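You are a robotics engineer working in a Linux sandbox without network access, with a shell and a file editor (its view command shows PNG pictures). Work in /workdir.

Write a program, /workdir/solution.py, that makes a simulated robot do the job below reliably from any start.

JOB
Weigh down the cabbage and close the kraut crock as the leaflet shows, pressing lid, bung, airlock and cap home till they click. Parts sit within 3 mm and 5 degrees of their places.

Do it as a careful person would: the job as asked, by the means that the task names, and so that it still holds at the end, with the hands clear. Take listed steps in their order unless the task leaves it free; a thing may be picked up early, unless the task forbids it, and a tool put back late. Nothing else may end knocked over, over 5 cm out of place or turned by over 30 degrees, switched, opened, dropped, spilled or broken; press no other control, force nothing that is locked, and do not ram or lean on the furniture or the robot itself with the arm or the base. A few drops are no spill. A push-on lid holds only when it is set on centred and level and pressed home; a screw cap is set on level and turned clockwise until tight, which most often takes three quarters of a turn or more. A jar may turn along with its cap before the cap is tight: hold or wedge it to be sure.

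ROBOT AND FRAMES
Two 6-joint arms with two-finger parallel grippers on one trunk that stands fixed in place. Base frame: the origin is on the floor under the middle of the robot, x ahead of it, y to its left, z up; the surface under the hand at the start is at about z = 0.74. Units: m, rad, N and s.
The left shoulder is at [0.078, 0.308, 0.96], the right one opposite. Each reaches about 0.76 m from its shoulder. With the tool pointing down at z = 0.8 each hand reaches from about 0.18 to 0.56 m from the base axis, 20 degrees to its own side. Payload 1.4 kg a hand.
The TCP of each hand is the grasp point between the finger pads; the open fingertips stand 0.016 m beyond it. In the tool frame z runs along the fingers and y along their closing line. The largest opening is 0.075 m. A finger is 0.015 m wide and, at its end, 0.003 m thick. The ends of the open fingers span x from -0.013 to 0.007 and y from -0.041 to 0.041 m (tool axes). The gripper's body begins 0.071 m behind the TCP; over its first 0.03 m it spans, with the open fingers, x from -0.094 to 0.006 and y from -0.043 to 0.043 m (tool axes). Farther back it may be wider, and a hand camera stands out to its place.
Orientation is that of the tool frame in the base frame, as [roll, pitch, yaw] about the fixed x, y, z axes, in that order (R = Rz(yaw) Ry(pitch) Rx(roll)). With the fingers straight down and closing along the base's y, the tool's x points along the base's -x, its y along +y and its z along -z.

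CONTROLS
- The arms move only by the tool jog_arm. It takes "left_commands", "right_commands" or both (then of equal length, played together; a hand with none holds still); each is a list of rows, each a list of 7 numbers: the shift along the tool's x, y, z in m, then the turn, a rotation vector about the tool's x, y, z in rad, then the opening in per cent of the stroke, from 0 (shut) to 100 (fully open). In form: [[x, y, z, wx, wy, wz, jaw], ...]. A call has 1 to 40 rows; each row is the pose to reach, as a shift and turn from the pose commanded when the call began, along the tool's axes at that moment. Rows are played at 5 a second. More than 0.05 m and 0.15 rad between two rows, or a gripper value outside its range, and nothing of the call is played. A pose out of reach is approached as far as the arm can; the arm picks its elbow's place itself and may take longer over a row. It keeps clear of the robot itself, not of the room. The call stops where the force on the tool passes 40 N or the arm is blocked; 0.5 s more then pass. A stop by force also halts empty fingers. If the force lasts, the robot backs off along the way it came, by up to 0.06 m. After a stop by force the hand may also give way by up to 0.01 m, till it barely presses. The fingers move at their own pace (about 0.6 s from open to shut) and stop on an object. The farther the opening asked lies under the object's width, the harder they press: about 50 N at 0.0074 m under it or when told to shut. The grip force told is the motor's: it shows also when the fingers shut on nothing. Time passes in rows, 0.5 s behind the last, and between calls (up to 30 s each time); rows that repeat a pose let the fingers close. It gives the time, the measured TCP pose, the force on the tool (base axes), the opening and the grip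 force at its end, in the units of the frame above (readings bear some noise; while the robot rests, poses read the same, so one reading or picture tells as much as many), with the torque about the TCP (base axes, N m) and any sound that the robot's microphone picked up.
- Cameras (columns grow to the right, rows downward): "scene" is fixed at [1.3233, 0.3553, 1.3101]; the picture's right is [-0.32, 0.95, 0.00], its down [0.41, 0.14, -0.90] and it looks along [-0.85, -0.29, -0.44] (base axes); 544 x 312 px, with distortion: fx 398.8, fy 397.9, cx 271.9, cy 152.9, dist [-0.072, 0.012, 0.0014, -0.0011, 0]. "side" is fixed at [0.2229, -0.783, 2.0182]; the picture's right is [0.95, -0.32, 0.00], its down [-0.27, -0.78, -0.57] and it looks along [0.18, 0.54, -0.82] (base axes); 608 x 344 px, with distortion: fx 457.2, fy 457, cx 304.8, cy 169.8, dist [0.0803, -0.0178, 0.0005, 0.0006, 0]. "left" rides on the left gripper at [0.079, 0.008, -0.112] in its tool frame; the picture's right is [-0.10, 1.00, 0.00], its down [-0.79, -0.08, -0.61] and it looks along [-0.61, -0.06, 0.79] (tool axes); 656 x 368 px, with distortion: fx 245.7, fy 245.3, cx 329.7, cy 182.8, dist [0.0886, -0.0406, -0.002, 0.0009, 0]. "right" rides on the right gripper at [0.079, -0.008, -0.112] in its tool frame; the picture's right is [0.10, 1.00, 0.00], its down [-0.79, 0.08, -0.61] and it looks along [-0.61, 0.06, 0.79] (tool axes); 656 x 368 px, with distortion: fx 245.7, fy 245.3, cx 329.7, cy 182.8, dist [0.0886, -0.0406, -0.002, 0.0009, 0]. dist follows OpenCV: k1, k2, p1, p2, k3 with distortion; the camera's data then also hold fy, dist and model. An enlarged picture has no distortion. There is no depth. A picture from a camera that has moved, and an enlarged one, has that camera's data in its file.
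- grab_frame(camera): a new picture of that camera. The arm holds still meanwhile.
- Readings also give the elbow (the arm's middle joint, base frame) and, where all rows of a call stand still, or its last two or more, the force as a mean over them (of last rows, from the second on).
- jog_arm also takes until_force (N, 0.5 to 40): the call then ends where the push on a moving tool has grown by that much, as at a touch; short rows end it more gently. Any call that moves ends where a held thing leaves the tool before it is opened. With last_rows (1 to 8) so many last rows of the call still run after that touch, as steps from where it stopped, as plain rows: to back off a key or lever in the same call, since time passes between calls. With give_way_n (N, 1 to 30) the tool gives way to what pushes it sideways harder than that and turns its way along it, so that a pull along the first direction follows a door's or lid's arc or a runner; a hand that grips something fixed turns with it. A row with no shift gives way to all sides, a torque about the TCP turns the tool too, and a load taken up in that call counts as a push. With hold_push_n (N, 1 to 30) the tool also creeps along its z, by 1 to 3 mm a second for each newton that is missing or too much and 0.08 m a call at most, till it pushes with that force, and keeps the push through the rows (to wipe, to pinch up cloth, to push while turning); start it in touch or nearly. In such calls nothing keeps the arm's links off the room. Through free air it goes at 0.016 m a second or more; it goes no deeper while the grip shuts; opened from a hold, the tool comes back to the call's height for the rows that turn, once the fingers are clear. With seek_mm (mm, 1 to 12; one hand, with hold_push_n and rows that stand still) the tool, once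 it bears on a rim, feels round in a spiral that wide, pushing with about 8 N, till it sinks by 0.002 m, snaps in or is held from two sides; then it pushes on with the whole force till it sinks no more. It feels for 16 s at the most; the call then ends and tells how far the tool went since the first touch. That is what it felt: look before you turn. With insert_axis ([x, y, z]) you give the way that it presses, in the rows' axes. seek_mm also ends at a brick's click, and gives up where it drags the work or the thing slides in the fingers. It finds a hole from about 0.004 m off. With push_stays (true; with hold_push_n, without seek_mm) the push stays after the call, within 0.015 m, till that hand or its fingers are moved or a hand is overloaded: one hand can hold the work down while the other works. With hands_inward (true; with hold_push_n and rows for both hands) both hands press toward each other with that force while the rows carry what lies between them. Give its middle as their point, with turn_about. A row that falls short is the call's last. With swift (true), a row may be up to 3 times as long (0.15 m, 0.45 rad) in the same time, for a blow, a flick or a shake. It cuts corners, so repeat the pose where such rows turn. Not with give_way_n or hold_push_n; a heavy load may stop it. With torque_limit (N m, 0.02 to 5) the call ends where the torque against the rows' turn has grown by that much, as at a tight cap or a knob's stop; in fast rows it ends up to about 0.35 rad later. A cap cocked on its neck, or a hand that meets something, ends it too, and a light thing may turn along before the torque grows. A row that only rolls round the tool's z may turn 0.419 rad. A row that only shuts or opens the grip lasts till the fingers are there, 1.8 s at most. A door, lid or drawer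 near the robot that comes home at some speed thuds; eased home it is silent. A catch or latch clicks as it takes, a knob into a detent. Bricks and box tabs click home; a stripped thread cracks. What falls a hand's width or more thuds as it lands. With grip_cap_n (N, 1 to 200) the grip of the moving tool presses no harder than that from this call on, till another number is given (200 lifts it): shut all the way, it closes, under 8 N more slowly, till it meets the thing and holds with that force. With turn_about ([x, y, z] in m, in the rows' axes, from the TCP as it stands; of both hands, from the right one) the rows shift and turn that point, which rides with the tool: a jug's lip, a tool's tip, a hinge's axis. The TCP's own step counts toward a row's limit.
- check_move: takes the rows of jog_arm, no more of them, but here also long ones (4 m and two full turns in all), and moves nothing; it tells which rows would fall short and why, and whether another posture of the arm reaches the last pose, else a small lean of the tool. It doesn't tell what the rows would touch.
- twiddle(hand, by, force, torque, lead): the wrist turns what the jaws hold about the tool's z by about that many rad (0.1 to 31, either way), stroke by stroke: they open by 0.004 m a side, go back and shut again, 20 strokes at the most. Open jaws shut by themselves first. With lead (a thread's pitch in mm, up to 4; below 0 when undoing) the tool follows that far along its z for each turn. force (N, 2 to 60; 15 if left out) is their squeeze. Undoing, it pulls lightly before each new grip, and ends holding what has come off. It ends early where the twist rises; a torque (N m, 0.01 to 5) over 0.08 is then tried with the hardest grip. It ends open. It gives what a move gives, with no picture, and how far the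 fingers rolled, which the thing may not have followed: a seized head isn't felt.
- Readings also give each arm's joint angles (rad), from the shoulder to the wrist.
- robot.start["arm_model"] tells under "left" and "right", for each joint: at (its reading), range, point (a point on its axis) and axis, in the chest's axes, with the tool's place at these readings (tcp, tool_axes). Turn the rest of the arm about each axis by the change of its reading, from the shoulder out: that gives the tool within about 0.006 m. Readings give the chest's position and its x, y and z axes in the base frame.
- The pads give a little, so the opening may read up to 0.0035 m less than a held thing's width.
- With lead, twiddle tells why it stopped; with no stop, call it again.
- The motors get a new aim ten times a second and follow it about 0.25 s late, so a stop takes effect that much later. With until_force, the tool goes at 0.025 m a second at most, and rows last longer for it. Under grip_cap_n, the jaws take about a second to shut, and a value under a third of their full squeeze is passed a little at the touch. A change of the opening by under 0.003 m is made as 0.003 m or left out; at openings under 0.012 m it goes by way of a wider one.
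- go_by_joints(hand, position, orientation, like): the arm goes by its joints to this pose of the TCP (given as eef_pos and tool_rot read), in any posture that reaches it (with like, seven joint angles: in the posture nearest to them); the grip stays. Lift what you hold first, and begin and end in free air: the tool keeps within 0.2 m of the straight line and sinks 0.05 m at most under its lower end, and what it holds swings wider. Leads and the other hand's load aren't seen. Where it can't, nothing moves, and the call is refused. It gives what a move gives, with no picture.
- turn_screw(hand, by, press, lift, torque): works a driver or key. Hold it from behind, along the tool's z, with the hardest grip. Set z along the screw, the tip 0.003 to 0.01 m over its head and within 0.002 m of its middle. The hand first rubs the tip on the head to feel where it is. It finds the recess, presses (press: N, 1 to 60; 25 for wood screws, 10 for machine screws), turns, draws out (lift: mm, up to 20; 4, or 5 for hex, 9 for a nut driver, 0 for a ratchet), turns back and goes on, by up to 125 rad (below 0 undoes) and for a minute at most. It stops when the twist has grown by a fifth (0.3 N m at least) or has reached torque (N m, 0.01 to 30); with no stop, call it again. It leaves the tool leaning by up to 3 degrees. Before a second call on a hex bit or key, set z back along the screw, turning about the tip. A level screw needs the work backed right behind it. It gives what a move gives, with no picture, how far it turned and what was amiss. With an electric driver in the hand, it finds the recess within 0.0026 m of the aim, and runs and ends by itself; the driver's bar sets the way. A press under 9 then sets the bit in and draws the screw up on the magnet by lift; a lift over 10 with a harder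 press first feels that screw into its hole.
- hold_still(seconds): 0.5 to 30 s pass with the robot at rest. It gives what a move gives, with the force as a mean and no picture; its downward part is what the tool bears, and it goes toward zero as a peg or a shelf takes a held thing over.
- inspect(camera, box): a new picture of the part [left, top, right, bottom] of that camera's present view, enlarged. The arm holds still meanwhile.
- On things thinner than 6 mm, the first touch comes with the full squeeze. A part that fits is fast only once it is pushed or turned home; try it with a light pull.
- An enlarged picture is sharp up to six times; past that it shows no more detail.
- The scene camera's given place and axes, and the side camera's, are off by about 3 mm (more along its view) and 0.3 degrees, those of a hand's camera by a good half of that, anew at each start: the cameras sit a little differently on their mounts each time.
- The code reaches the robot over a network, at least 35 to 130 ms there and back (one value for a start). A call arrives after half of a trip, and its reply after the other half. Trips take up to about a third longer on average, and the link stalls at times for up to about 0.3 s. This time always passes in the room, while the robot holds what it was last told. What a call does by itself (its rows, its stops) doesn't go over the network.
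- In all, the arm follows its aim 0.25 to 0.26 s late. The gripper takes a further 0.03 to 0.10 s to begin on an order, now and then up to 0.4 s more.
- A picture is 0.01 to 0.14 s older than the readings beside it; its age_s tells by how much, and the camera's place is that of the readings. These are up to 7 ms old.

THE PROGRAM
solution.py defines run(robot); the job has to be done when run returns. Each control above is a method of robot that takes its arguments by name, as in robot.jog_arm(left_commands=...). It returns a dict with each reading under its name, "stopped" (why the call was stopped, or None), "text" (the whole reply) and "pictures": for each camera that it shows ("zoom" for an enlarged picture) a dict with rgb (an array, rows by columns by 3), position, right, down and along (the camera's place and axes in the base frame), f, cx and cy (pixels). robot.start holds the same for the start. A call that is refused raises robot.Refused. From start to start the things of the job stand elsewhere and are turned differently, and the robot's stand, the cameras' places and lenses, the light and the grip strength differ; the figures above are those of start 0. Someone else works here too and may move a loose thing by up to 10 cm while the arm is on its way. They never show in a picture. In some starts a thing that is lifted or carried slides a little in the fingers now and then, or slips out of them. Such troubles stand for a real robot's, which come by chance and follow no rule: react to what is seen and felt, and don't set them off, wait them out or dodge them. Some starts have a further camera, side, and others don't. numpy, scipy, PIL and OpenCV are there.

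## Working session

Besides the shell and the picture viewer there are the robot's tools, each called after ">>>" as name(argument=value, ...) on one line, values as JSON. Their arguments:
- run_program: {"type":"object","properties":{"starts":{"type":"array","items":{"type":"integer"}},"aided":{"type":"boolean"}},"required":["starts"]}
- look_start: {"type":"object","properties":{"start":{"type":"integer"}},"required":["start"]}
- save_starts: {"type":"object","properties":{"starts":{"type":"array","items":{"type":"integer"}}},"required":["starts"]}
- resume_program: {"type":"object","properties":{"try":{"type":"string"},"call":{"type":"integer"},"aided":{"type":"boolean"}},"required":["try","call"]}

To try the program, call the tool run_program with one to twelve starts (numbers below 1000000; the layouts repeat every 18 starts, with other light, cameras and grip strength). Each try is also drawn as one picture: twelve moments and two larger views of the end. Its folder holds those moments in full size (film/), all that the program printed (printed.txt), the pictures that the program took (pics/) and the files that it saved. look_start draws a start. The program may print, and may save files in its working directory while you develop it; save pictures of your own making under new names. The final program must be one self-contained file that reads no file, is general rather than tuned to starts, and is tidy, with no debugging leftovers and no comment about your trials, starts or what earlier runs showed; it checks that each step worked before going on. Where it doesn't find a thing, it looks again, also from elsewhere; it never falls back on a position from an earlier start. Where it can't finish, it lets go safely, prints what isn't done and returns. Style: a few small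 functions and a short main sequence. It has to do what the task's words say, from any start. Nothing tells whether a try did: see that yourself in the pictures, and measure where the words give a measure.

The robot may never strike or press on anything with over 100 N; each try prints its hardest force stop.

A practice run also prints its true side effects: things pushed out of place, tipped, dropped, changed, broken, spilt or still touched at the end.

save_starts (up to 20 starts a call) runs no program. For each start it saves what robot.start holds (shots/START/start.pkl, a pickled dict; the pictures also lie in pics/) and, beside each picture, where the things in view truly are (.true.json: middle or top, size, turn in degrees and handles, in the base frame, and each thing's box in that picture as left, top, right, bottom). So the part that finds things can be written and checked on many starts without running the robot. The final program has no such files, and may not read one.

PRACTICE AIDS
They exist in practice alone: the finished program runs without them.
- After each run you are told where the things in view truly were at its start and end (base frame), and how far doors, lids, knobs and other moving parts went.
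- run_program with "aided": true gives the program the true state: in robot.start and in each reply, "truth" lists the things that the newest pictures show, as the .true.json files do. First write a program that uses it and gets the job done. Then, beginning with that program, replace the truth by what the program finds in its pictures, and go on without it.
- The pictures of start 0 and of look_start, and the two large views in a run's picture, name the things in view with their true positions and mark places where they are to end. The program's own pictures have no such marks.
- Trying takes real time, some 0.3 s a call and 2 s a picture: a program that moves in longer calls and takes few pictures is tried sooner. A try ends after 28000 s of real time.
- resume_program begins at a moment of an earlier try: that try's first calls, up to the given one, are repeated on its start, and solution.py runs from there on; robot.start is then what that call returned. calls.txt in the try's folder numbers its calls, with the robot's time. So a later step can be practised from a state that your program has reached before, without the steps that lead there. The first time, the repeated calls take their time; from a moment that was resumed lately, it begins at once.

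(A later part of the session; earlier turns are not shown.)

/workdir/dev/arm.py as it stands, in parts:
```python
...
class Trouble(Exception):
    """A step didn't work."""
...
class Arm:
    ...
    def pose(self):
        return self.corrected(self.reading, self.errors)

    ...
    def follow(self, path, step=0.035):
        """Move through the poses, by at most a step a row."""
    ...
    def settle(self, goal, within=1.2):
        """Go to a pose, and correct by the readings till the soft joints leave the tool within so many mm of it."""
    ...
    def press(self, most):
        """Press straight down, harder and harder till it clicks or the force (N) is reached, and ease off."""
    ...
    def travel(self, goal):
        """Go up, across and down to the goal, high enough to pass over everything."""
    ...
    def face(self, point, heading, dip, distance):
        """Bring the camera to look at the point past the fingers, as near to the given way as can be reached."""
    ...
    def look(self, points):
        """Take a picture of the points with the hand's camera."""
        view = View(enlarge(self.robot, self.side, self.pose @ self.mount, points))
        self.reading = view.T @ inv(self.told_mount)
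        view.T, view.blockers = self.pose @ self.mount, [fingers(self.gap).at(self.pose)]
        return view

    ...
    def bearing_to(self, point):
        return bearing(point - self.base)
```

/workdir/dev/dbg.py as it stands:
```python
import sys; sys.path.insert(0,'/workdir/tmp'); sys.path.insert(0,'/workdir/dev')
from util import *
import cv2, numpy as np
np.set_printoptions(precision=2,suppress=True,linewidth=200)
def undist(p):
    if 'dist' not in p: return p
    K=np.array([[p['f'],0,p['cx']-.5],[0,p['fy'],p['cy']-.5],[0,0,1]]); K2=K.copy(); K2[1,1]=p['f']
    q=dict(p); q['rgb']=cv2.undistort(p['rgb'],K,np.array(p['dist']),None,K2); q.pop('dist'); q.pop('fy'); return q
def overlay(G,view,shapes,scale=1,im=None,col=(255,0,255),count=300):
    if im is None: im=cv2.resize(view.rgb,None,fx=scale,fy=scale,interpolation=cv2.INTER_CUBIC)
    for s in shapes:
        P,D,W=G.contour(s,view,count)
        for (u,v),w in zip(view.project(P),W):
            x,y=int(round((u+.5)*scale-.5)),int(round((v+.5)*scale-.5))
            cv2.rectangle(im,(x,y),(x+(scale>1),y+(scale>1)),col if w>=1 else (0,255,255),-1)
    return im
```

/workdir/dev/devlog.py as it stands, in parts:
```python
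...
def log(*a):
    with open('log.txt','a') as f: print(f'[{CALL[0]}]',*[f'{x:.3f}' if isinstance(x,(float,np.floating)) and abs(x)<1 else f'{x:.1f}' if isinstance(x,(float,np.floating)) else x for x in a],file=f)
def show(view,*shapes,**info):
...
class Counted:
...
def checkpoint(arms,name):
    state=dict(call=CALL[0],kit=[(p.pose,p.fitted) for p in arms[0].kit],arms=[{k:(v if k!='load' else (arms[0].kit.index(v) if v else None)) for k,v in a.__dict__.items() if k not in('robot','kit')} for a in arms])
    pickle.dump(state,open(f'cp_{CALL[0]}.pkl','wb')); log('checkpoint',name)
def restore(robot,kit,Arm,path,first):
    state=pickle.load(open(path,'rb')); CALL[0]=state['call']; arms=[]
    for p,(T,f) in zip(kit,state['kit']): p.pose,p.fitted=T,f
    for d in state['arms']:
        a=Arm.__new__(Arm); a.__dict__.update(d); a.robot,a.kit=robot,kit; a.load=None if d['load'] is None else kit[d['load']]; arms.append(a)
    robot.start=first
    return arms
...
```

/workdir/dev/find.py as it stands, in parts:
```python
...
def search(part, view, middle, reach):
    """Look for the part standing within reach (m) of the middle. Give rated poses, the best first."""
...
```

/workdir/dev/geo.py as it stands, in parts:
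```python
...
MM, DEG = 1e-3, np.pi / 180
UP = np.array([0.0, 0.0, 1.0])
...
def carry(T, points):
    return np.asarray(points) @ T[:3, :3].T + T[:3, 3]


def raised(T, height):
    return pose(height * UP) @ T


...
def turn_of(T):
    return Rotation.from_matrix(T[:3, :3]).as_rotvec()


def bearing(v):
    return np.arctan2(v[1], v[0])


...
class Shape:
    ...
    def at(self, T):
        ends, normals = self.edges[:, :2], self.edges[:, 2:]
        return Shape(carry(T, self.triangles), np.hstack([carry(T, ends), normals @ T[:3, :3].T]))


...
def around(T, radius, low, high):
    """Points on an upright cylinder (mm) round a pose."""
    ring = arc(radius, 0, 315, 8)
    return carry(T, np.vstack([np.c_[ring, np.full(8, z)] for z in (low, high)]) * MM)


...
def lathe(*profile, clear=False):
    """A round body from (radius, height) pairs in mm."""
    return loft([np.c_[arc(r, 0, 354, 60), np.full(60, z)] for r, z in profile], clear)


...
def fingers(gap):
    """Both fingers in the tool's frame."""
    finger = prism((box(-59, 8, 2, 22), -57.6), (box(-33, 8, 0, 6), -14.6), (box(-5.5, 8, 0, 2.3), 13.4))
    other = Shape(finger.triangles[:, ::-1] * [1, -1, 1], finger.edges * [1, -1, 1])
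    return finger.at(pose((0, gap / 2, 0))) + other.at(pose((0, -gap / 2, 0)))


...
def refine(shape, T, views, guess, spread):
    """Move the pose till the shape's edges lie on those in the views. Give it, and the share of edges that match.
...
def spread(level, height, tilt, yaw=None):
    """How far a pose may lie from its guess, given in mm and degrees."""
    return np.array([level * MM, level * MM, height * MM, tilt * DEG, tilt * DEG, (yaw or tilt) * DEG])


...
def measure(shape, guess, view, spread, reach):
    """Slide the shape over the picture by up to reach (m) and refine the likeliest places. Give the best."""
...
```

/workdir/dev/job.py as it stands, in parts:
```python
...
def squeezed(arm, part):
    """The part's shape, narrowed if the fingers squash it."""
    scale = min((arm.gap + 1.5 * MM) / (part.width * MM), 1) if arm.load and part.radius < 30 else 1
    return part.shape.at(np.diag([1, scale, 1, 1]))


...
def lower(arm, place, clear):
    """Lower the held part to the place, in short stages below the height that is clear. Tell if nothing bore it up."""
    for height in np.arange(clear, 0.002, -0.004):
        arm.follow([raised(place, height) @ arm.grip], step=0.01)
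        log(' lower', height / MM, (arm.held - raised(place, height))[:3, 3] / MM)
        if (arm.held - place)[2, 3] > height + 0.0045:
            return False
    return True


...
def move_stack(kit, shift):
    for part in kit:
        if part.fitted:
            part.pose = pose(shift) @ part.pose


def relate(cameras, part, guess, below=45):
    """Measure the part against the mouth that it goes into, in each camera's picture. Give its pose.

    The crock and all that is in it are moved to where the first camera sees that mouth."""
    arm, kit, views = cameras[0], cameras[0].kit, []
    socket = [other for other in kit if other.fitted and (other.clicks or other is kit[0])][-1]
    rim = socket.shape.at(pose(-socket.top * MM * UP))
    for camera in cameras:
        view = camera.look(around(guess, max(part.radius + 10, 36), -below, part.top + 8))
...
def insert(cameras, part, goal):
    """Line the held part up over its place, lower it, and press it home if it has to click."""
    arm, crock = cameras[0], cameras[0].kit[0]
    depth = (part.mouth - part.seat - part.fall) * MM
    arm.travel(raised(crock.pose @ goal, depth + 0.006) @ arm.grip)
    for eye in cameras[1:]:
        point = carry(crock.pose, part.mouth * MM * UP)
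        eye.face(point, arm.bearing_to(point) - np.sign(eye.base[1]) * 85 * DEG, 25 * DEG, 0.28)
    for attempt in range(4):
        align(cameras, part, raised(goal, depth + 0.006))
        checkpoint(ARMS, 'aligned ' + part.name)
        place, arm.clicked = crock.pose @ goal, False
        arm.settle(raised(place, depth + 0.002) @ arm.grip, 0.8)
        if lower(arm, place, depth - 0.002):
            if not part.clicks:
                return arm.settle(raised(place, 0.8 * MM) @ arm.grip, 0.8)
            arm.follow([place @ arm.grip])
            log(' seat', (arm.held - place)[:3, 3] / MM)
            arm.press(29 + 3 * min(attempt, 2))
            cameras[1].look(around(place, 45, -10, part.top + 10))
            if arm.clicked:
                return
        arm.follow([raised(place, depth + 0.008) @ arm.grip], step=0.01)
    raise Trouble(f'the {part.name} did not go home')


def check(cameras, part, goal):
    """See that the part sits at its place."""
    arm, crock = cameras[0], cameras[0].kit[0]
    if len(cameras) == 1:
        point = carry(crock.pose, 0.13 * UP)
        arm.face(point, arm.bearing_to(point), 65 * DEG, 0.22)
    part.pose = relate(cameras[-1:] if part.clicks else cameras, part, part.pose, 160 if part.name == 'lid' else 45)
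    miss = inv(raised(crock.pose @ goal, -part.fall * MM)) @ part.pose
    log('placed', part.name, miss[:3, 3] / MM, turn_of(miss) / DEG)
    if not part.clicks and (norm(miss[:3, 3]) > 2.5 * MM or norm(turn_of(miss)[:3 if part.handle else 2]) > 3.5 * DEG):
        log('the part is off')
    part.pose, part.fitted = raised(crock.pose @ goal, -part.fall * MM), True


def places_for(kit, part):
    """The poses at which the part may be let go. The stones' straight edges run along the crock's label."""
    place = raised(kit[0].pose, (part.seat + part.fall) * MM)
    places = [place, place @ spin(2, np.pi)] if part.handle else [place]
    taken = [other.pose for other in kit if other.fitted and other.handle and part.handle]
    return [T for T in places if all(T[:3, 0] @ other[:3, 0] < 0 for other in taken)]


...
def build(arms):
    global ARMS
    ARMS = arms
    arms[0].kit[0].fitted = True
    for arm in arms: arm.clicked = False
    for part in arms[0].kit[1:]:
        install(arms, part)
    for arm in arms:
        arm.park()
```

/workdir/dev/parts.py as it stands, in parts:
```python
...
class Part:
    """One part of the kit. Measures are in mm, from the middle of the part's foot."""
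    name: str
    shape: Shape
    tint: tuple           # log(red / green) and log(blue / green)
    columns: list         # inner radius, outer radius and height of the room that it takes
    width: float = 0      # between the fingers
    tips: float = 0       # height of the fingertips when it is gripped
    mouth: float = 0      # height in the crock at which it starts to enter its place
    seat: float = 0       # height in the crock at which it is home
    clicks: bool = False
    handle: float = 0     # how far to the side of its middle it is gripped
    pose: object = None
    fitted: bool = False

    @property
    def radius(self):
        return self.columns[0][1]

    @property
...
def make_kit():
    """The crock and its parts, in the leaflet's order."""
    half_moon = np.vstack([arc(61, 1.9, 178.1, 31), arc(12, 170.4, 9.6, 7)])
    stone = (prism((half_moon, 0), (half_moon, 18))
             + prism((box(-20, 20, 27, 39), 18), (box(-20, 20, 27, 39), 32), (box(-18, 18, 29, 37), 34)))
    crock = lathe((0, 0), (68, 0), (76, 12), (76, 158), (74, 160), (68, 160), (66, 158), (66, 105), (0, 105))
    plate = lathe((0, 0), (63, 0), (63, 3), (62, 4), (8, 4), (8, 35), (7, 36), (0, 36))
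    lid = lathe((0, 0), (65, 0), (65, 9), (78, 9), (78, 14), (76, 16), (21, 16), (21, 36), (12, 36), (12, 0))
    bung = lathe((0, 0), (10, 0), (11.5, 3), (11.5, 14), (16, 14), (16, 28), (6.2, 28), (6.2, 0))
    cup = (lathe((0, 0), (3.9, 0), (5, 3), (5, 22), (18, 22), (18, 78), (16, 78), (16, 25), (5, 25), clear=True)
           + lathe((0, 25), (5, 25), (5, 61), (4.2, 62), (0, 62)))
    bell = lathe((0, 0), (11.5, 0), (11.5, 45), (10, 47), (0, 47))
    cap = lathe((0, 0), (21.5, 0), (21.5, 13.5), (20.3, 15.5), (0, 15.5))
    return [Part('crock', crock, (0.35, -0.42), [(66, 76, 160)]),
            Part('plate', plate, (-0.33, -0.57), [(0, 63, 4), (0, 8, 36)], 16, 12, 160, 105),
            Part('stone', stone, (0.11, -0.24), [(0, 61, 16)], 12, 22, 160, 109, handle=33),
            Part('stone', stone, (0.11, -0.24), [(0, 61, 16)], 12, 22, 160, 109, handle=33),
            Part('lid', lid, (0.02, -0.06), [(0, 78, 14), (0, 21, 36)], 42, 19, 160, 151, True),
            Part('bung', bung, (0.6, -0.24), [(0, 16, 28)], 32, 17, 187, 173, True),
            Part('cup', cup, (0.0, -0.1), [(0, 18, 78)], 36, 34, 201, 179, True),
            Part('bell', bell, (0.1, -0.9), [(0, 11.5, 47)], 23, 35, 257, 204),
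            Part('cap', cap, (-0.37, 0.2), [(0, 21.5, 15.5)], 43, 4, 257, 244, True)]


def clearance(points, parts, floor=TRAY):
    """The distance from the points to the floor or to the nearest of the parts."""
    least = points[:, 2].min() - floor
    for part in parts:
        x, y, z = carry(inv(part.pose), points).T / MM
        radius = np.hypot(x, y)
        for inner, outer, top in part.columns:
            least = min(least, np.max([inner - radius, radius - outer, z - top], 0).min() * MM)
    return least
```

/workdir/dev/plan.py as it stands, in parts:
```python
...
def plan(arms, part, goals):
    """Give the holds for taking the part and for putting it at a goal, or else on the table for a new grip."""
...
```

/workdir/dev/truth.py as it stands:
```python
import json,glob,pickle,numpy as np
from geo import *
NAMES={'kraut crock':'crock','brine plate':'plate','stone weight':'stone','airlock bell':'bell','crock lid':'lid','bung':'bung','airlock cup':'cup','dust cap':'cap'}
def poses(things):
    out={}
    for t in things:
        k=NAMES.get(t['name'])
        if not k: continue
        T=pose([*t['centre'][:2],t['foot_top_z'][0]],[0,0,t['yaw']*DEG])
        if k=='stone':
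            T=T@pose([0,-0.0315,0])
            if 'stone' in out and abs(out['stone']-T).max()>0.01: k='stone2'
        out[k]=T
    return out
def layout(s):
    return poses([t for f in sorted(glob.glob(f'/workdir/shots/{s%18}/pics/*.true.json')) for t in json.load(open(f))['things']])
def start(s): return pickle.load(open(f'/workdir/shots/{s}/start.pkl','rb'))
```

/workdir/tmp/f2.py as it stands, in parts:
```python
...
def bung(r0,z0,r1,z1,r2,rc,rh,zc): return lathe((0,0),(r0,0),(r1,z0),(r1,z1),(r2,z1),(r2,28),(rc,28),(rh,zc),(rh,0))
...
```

View /workdir/tmp/m.png

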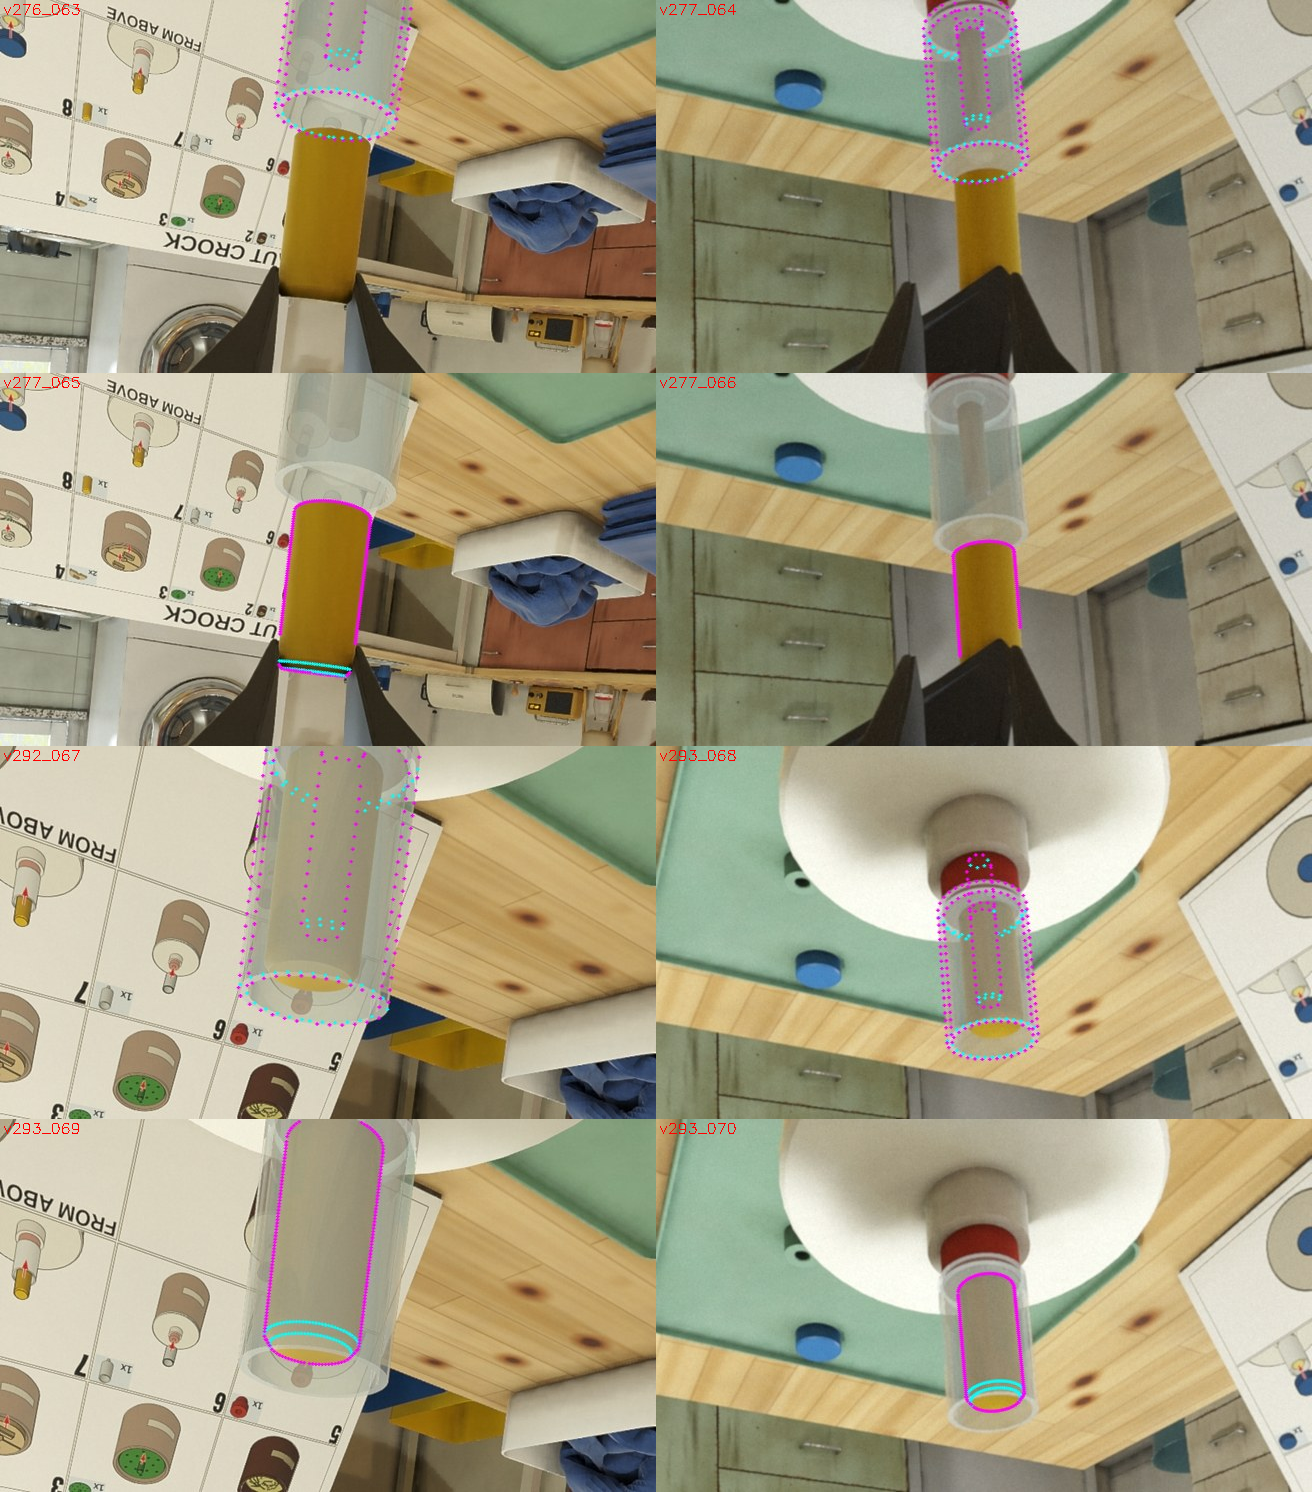

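```bash
cd /workdir && python3 - <<'EOF'
p='dev/parts.py'; s=open(p).read()
s=s.replace("""    clicks: bool = False
""","""    socket: Shape = None  # what it is lined up with, in the crock's frame
    clicks: bool = False
""")
a=s.index("    cup = (lathe"); b=s.index("def clearance")
s=s[:a]+"""    glass = lathe((0, 0), (3.9, 0), (5, 3), (5, 22), (18, 22), (18, 78), (16, 78), (16, 25), (5, 25), clear=True)
    cup = glass + lathe((0, 25), (5, 25), (5, 61), (4.2, 62), (0, 62))
    bell = lathe((0, 0), (11.5, 0), (11.5, 45), (10, 47), (0, 47))
    cap = lathe((0, 0), (21.5, 0), (21.5, 13.5), (20.3, 15.5), (0, 15.5))
    boss, hole = lid.at(pose(0.151 * UP)), bung.at(pose(0.173 * UP))
    airlock = hole + glass.at(pose(0.179 * UP))
    return [Part('crock', crock, (0.35, -0.42), [(66, 76, 160)], fitted=True),
            Part('plate', plate, (-0.33, -0.57), [(0, 63, 4), (0, 8, 36)], 16, 12, 160, 105, crock),
            Part('stone', stone, (0.11, -0.24), [(0, 61, 16)], 12, 22, 160, 109, crock, handle=33),
            Part('stone', stone, (0.11, -0.24), [(0, 61, 16)], 12, 22, 160, 109, crock, handle=33),
            Part('lid', lid, (0.02, -0.06), [(0, 78, 14), (0, 21, 36)], 42, 19, 160, 151, crock, clicks=True),
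            Part('bung', bung, (0.6, -0.24), [(0, 16, 28)], 32, 17, 187, 173, boss, clicks=True),
            Part('cup', cup, (0.0, -0.1), [(0, 18, 78)], 36, 34, 201, 179, hole, clicks=True),
            Part('bell', bell, (0.1, -0.9), [(0, 11.5, 47)], 23, 35, 257, 204, airlock),
            Part('cap', cap, (-0.37, 0.2), [(0, 21.5, 15.5)], 43, 4, 257, 244, airlock, clicks=True)]


"""+s[b:]
open(p,'w').write(s)

p='dev/job.py'; s=open(p).read()
a=s.index("def relate("); b=s.index("def places_for")
s=s[:a]+'''def relate(cameras, part, guess):
    """Measure the part against its socket in each camera's picture. Give the part's pose.

    The crock and all that is in it are moved to where the first camera sees the socket."""
    arm, crock, views = cameras[0], cameras[0].kit[0], []
    level = (guess - crock.pose)[2, 3]
    socket, corners = part.socket.at(pose(-level * UP)), part.socket.edges[:, 0] / MM
    corners = corners[(norm(corners[:, :2], axis=1) < part.radius + 25) & (corners[:, 2] > part.mouth - 75)]
    for camera in cameras:
        view = camera.look(np.vstack([around(guess, part.radius + 10, -5, part.top + 5), carry(crock.pose, corners * MM)]))
        if camera is not arm:
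            view.blockers += [(fingers(arm.gap) + BODY).at(arm.pose)]
        past, expected = copy(view), raised(crock.pose, level)
        past.blockers = view.blockers + [part.shape.at(guess)]
        found, quality = measure(socket, expected, past, spread(5, 3, 1), 0.01)
        show(view, socket.at(found))
        log(' socket', camera.side, (found - expected)[:3, 3] / MM, turn_of(found @ inv(expected)) / DEG, quality)
        if quality < 0.3:
            raise Trouble('the crock is not where it was')
        if camera is arm:
            move_stack(arm.kit, (found - expected)[:3, 3])
        else:
            view.T = pose((expected - found)[:3, 3]) @ view.T
        view.blockers += [other.solid for other in arm.kit if other.fitted]
        views.append(view)
    T, _ = measure(squeezed(arm, part), guess, views[0], spread(3, 3, 3), 0.006)
    T, quality = refine(squeezed(arm, part), T, views, guess, spread(3, 3, 3))
    for view in views:
        show(view, squeezed(arm, part).at(T), name=part.name, T=T, hand=arm.pose, gap=arm.gap, crock=crock.pose)
    log(' part', (T - guess)[:3, 3] / MM, turn_of(T @ inv(guess)) / DEG, quality)
    if quality < 0.3:
        raise Trouble(f'the {part.name} is not where it should be')
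    return T


def align(cameras, part, goal, within):
    """Bring the held part to within so many mm of the goal, which is given in the crock's frame."""
    arm, crock = cameras[0], cameras[0].kit[0]
    for _ in range(6):
        arm.grip = inv(relate(cameras, part, arm.held)) @ arm.pose
        miss = inv(crock.pose @ goal) @ arm.held
        log(' miss', miss[:3, 3] / MM, turn_of(miss) / DEG)
        if norm(miss[:2, 3]) < within * MM and norm(turn_of(miss)[:3 if part.handle else 2]) < 1 * DEG:
            break
        arm.settle(crock.pose @ goal @ arm.grip, within)


def insert(cameras, part, goal):
    """Line the held part up over its place, lower it, and press it home if it has to click."""
    arm, crock = cameras[0], cameras[0].kit[0]
    depth = (part.mouth - part.seat - part.fall) * MM
    arm.travel(raised(crock.pose @ goal, depth + 0.006) @ arm.grip)
    for eye in cameras[1:]:
        point = carry(crock.pose, part.mouth * MM * UP)
        eye.face(point, arm.bearing_to(point) - np.sign(eye.base[1]) * 85 * DEG, 25 * DEG, 0.28)
    for attempt in range(4):
        align(cameras, part, raised(goal, depth + 0.006), 1.2)
        checkpoint(ARMS, 'aligned ' + part.name)
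        place, arm.clicked = crock.pose @ goal, False
        arm.settle(raised(place, depth + 0.002) @ arm.grip, 0.8)
        lower(arm, place, depth - 0.002)
        if (arm.held - place)[2, 3] < depth / 2 and part.clicks:
            arm.follow([place @ arm.grip])
            log(' seat', (arm.held - place)[:3, 3] / MM)
            arm.press(29 + 3 * min(attempt, 2))
            if arm.clicked:
                return
        elif (arm.held - place)[2, 3] < 0.01 and not part.clicks:
            align(cameras, part, raised(goal, 0.003), 1.0)
            return arm.settle(raised(crock.pose @ goal, 0.8 * MM) @ arm.grip, 0.7)
        arm.follow([raised(place, depth + 0.011) @ arm.grip], step=0.01)
    raise Trouble(f'the {part.name} did not go home')


def check(cameras, part, goal):
    """See that a loose part sits at its place."""
    arm, crock = cameras[0], cameras[0].kit[0]
    if len(cameras) == 1:
        point = carry(crock.pose, 0.13 * UP)
        arm.face(point, arm.bearing_to(point), 65 * DEG, 0.22)
    part.pose = relate(cameras, part, part.pose)
    miss = inv(raised(crock.pose @ goal, -part.fall * MM)) @ part.pose
    log('placed', part.name, miss[:3, 3] / MM, turn_of(miss) / DEG)


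'''+s[b:]
s=s.replace("""            check(cameras, part, goal)
""","""            if not part.clicks:
                check(cameras, part, goal)
            part.pose, part.fitted = raised(kit[0].pose @ goal, -part.fall * MM), True
""")
s=s.replace("""        if (arm.held - place)[2, 3] > height + 0.0045:
            return False
    return True
""","""        if (arm.held - place)[2, 3] > height + 0.0045:
            break
""").replace("Lower the held part to the place, in short stages below the height that is clear. Tell if nothing bore it up.","Lower the held part from a clear height toward the place, in short stages, till something bears it up.")
s=s.replace("    arms[0].kit[0].fitted = True\n","    arms[0].kit[0].fitted = True\n")
open(p,'w').write(s)
EOF
cat > solution.py <<'EOF'
import sys; sys.path.insert(0,'/workdir/dev')
from devlog import *
from job import *
import truth, job
def run(robot):
    robot=Counted(robot); kit=make_kit()
    arms=restore(robot,kit,Arm,'/workdir/runs/020_start1/cp_257.pkl',truth.start(1))
    try: build(arms)
    except Trouble as e: print(e)
EOF
cat > tmp/brief.py <<'EOF'
import sys,re,glob
for d in sys.argv[1:]:
    print('==',d)
    for l in open(d+'/log.txt'):
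        if not re.search(r'\]\s+(lower|settle|checkpoint)',l): print(l.rstrip()[:190])
    print(open(d+'/printed.txt').read()[-1500:])
EOF
```

```text
(no output)
```

>>> resume_program(try="020_start1", call=257)

```text
start 1: the program ran to its end; ended at 543 s after 90 calls; force stops 0; side effects: none; picture: runs/021_start1/film.png
truly, at the start (base frame, m): kraut crock middle [0.521, -0.032, 0.82], turned -1.0 degrees; brine plate middle [0.632, 0.206, 0.762], turned -88.0 degrees; stone weight middle [0.474, 0.287, 0.761], turned 2.0 degrees; stone weight middle [0.477, 0.177, 0.761], turned 2.0 degrees; airlock bell middle [0.544, -0.333, 0.767], turned -122.0 degrees; crock lid middle [0.67, -0.275, 0.762], turned -90.0 degrees; bung middle [0.54, -0.21, 0.758], turned -90.0 degrees; airlock cup middle [0.53, -0.28, 0.783], turned -90.0 degrees; dust cap middle [0.585, -0.405, 0.752], turned -90.0 degrees; airlock parts tray middle [0.605, -0.305, 0.751], turned -90.0 degrees; crock weights tray middle [0.56, 0.244, 0.747], turned -88.0 degrees
truly, at the end (base frame, m): kraut crock middle [0.521, -0.032, 0.82], turned -1.0 degrees; brine plate middle [0.521, -0.031, 0.863], turned -125.0 degrees; stone weight middle [0.519, -0.063, 0.866], turned 179.0 degrees; stone weight middle [0.52, 0.001, 0.866], turned -2.0 degrees; airlock bell middle [0.523, -0.032, 0.968], turned -84.0 degrees; crock lid middle [0.521, -0.032, 0.909], turned -43.0 degrees; bung middle [0.521, -0.032, 0.927], turned -72.0 degrees; airlock cup middle [0.521, -0.032, 0.958], turned -60.0 degrees; dust cap middle [0.522, -0.031, 0.994], turned -49.0 degrees; crock weights tray middle [0.56, 0.244, 0.747], turned -88.0 degrees
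```

```bash
cd /workdir && d=$(ls -d runs/* | tail -1); cut -c1-200 $d/log.txt; cat $d/printed.txt
```

```text
[257] plan bell right 55.0 0.023 5.4 [523.  -32.  964.9]
[260] sight bell [ 0.61 -3.25 -0.71] [-0.45  0.12  0.29] 0.911 0.330
[262] sight bell [-0.09  0.79  0.81] [-0.43  0.02 -0.56] 0.914 0.157
[265]  settle 1 [ 0.91  0.1  -0.29]
[266] grip bell 22.0 24.8 [ 1.21 -0.4  -0.6 ]
[268] sight bell [1.7  1.81 0.48] [ 2.7  -0.46  0.14] 0.876 0.340
[268] checkpoint holding bell
[271]  socket right [ 1.7  -0.51  1.12] [ 0.1   0.06 -0.  ] 0.523
[272]  socket left [-0.75  1.62 -0.86] [0.14 0.6  0.02] 0.577
[272]  part [ 1.42  1.08 -0.37] [-0.13  0.43 -1.08] 0.801
[272]  miss [-0.13  2.22 -1.73] [ 0.19  0.91 -1.16]
[273]  settle 0 [-0.04 -0.19 -0.5 ]
[274]  socket right [ 0.75 -1.19  0.28] [0.09 0.11 0.05] 0.525
[275]  socket left [-1.39  2.84 -1.23] [0.14 0.65 0.02] 0.581
[275]  part [-0.1   0.12  0.51] [ 0.02  0.18 -0.62] 0.798
[275]  miss [-0.18  1.34 -0.26] [ 0.04  0.1  -0.78]
[276]  settle 0 [ 0.14 -0.08 -0.13]
[277]  socket right [-0.8   1.1   0.05] [0.12 0.1  0.01] 0.568
[278]  socket left [-0.69  1.64 -1.22] [0.15 0.59 0.02] 0.580
[278]  part [-0.2   0.1   0.67] [-0.13  0.14 -0.34] 0.803
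[278]  miss [ 0.16 -1.38  0.5 ] [-0.13  0.13 -0.26]
[280]  settle 1 [0.39 0.75 1.19]
[281]  socket right [-0.8   0.99 -0.41] [0.05 0.2  0.01] 0.570
[282]  socket left [ 0.16  0.67 -0.87] [0.17 0.57 0.02] 0.579
[282]  part [-0.12 -0.04  0.76] [ 0.08 -0.1  -0.75] 0.801
[282]  miss [ 1.   -0.92  2.38] [-0.17 -0.37 -0.61]
[283]  settle 0 [ 0.22 -1.11 -0.4 ]
[284]  socket right [ 0.13 -0.7  -0.26] [0.04 0.18 0.01] 0.579
[285]  socket left [ 0.11  1.34 -0.67] [0.16 0.6  0.02] 0.577
[285]  part [-0.44  0.05  0.32] [ 0.01  0.11 -0.76] 0.804
[285]  miss [-0.54 -0.47  0.17] [-0.3   0.16 -0.98]
[285] checkpoint aligned bell
[287]  settle 1 [-0.06  0.76  0.13]
[288]  lower 30.0 [-0.85 -0.74  0.01]
[289]  lower 26.0 [ 0.03 -1.67 -1.17]
[290]  lower 22.0 [-0.26  0.73  1.46]
[291]  lower 18.0 [-0.28  0.43  0.53]
[292]  lower 14.0 [ 0.57 -0.24 -0.17]
[293]  lower 10.0 [0.45 0.05 0.53]
[294]  lower 6.0 [-0.14  1.24 -0.68]
[295]  socket right [-1.2  -1.72  0.82] [-0.34  0.71 -0.01] 0.634
[296]  socket left [ 0.79  3.5  -1.22] [0.11 0.7  0.01] 0.602
[296]  part [-1.14 -0.71  1.03] [ 0.52 -0.27 -0.9 ] 0.649
[296]  miss [1.06 1.99 2.52] [ 0.42 -0.37 -0.54]
[298]  settle 1 [-0.66 -0.42 -0.21]
[299]  socket right [ 0.3  -1.03  0.57] [-0.19  0.65  0.  ] 0.654
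[300]  socket left [ 0.45  4.55 -1.79] [0.1  0.71 0.01] 0.601
[300]  part [ 0.03 -0.26  0.69] [-0.13 -0.14 -1.73] 0.639
[300]  miss [-0.5   0.79 -0.07] [-0.16 -0.21 -1.64]
[306]  settle 4 [0.42 0.76 0.91]
[309]  socket right [ 0.49  0.31 -0.94] [-0.23  0.67 -0.  ] 0.631
[310]  socket left [-0.37  4.39 -0.78] [0.06 0.72 0.01] 0.613
[310]  part [ 1.15 -0.65 -2.65] [-0.35  0.6   0.94] 0.662
[310] placed bell [ 0.92 -0.69  0.  ] [-0.01  0.69  1.03]
[310] checkpoint fitted bell
[310] plan cap right 45.0 0.043 5.3 [523.54 -34.71 985.1 ]
[313] sight cap [ 0.05 -1.65 -0.49] [-0.25  0.44 -0.15] 0.865 0.199
[315] sight cap [0.34 0.46 0.87] [-0.39  0.35  0.12] 0.876 0.192
[322]  settle 4 [-0.99  0.06 -1.01]
[323] grip cap 41.5 24.2 [-0.39 -0.54 -0.12]
[325] sight cap [ 2.03 -0.8   0.09] [-0.65  0.13 -0.24] 0.880 0.259
[325] checkpoint holding cap
[328]  socket right [-0.1   1.74  0.55] [-0.49  0.78  0.02] 0.581
[329]  socket left [-0.06  2.62 -1.25] [0.1  0.62 0.01] 0.530
[329]  part [0.39 0.45 0.24] [0.06 0.03 0.13] 0.877
[329]  miss [-1.4  -0.89 -0.85] [-0.09  0.23 -0.02]
[330]  settle 0 [ 0.28 -0.13  0.64]
[331]  socket right [-0.01  0.43 -0.45] [-0.41  0.79  0.03] 0.580
[332]  socket left [ 0.22  1.92 -0.99] [0.16 0.68 0.01] 0.541
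[332]  part [-0.04 -0.04  0.2 ] [0.15 0.05 0.16] 0.892
[332]  miss [-0.06 -0.64  1.29] [ 0.15 -0.12  0.21]
[332] checkpoint aligned cap
[335]  settle 2 [-0.02  0.14 -0.33]
[336]  lower 11.0 [-0.18 -0.56  1.06]
[337]  lower 7.0 [ 0.24 -0.75 -0.35]
[338]  lower 3.0 [ 0.36 -0.37  0.58]
[339]  seat [0.42 0.11 2.41]
[340]  press 5 [-0.6, -0.4, 7.6] [-1.  0. -2.] [-0.18  0.36 -0.07] 41.5  
[341]  press 8 [-1.4, -0.9, 10.7] [-1.7 -0.6 -3.7] [-0.23  0.6   0.01] 41.5  
[342]  press 11 [-2.4, -1.4, 16.3] [-3.5 -0.4 -6.8] [-0.38  0.84  0.12] 41.5 snap 
[343]  press 0 [-2.8, -1.5, 1.3] [-1.1  1.  -1.1] [-0.06  0.1   0.11] 41.5  
[345] checkpoint fitted cap
```

```bash
cd /workdir && sed -i 's/43, 4, 257, 244, airlock/43, 4, 257, 246, airlock/' dev/parts.py && cat > tmp/u4.py <<'EOF'
import sys; sys.path.insert(0,'/workdir/dev')
from dbg import *
import builtins; builtins.log=lambda *a:None
from job import *
from truth import *
import time
class R: pass
def desc(h): 
    T=h.place@h.grip; return f"{np.degrees(bearing(T[:3,2]-T[:3,0])-h.arm.bearing_to(T[:3,3])+np.pi)%360-180:.0f}"
for s in (map(int,sys.argv[1:]) if sys.argv[1:] else range(18)):
    r=R(); r.start=start(s); P=layout(s); kit=make_kit(); arms=[Arm(r,h,kit) for h in('left','right')]
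    for p,k in zip(kit,'crock plate stone stone2 lid bung cup bell cap'.split()): p.pose=P[k]
    line=f'{s:2d}'; t=time.time()
    for i,p in enumerate(kit[1:],1):
        goals=places_for(kit,p)
        line+=f'|{p.name[:2]} '
        for _ in range(3):
            try: a,b=plan(arms,p,goals)
            except Trouble: line+='NONE'; p.pose=goals[0]; break
            line+=f"{a.arm.side[0].upper()}{np.degrees(np.arccos(-a.grip[2,2])):.0f}{'w' if a.width>p.width*MM else ''}({desc(a)},{desc(b)}){a.cost+b.cost:.0f} "
            p.pose=b.place
            if p.pose[2,3]>0.8: p.pose=raised(p.pose,-p.fall*MM); break
        p.fitted=True
    print(line,f'{time.time()-t:.0f}s',flush=True)
EOF
python3 tmp/u4.py
```

```text
 0|pl L45(0,0)5 |st L45w(83,-14)7 |st L30w(-83,-16)7 |li R45(-20,0)6 |bu R45(0,0)5 |cu R50(0,0)6 |be R55(0,0)6 |ca R50(0,0)6  3s
 1|pl L45(0,0)5 |st L35(4,32)4 |st L0(18,-90)2 R30(-7,-28)4 |li R45(-20,0)6 |bu R40(0,0)5 |cu R40(0,0)5 |be R50(0,0)5 |ca R45(0,0)5  4s
 2|pl L45(0,0)6 |st L45w(78,25)8 |st L30w(-90,28)7 |li R45(-30,0)6 |bu R50(0,0)5 |cu R55(0,0)5 |be R60(0,0)6 |ca R50(0,0)6  3s
 3|pl L45(0,0)5 |st L45(-7,66)6 |st L5(7,-95)3 R40(-8,6)4 |li R45(-20,0)6 |bu R50(0,0)5 |cu R50(0,0)5 |be R55(0,0)6 |ca R50(0,0)6  4s
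 4|pl L45(0,0)6 |st L50w(84,-7)8 |st L35w(-83,-7)7 |li R45(-20,0)6 |bu R45(0,0)5 |cu R50(0,0)5 |be R55(0,0)6 |ca R50(0,0)6  3s
 5|pl L45(0,0)5 |st L35(-8,30)4 |st L0(9,-93)2 R35(-6,-28)4 |li R40(-20,0)6 |bu R45(0,0)5 |cu R45(0,0)5 |be R55(0,0)6 |ca R50(0,0)5  4s
 6|pl L45(0,0)5 |st L45w(83,20)8 |st L30w(-83,23)7 |li R45(-20,0)6 |bu R50(0,0)5 |cu R50(0,0)5 |be R55(0,0)6 |ca R50(0,0)6  3s
 7|pl L0(-90,90)4 |st L5(-48,-33)2 |st L0w(-120,68)6 |li L30(0,0)5 |bu L15(0,0)4 |cu L20(0,0)4 |be L30(0,0)5 |ca L40(0,0)5  3s
 8|pl L45(0,0)6 |st L30w(-91,18)7 |st L10(13,-91)3 R45(-6,45)5 |li R45(-20,-0)6 |bu R40(0,0)5 |cu R45(0,-0)5 |be R55(0,0)5 |ca R50(0,0)5  4s
 9|pl L45(0,0)5 |st L40(-13,69)5 |st L5(1,-77)3 R45(10,10)5 |li R45(-30,0)6 |bu R55(0,0)5 |cu R55(0,0)5 |be R60(0,0)6 |ca R50(0,0)6  4s
10|pl L45(0,0)5 |st L20w(-103,-7)7 |st L5(1,-76)3 R45(9,23)5 |li R45(-20,0)6 |bu R50(0,0)5 |cu R55(0,0)5 |be R60(0,0)6 |ca R50(0,0)6  4s
11|pl L45(0,0)6 |st L40(-13,-18)5 |st L5(1,97)3 L35(-84,-12)5 |li R55(-50,0)7 |bu L55(0,0)6 |cu R60(0,0)6 |be R60(0,0)7 |ca R25(0,0)5 L50(0,0)5  5s
12|pl L45(0,0)6 |st L45w(84,13)7 |st L30w(-83,15)7 |li R45(-20,0)6 |bu R40(0,0)5 |cu R40(0,0)5 |be R50(0,0)5 |ca R45(0,0)5  3s
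13|pl L45(0,0)6 |st L35(-7,42)4 |st L5(7,-97)3 R45(-8,-15)4 |li R45(-10,0)6 |bu R55(0,0)5 |cu R55(0,0)6 |be R60(0,0)6 |ca R50(0,0)6  4s
14|pl L45(0,0)6 |st L50w(78,-21)8 |st L35w(-90,-24)8 |li R55(-50,0)7 |bu L55(0,0)6 |cu R60(0,0)6 |be R60(0,0)9 |ca R25(0,0)5 L50(0,0)6  7s
15|pl L45(0,0)5 |st L40w(78,-9)7 |st L25w(-90,-10)6 |li R55(-50,0)7 |bu R55(0,0)6 |cu R60(0,0)6 |be R60(0,0)6 |ca R25(0,0)5 L45(0,0)5  4s
16|pl L45(0,0)6 |st L25w(-97,15)7 |st L5(7,-78)3 L45w(12,13)6 |li R45(-20,0)6 |bu R55(0,0)5 |cu R55(0,0)6 |be R60(0,0)6 |ca R50(0,0)6  4s
17|pl L45(0,0)6 |st L10(7,9)2 R40w(8,-13)6 |st L0(21,-92)2 R25w(89,-14)6 |li R40(-20,0)6 |bu R40(0,0)5 |cu R45(0,0)5 |be R55(0,0)5 |ca R50(0,0)5  6s
```

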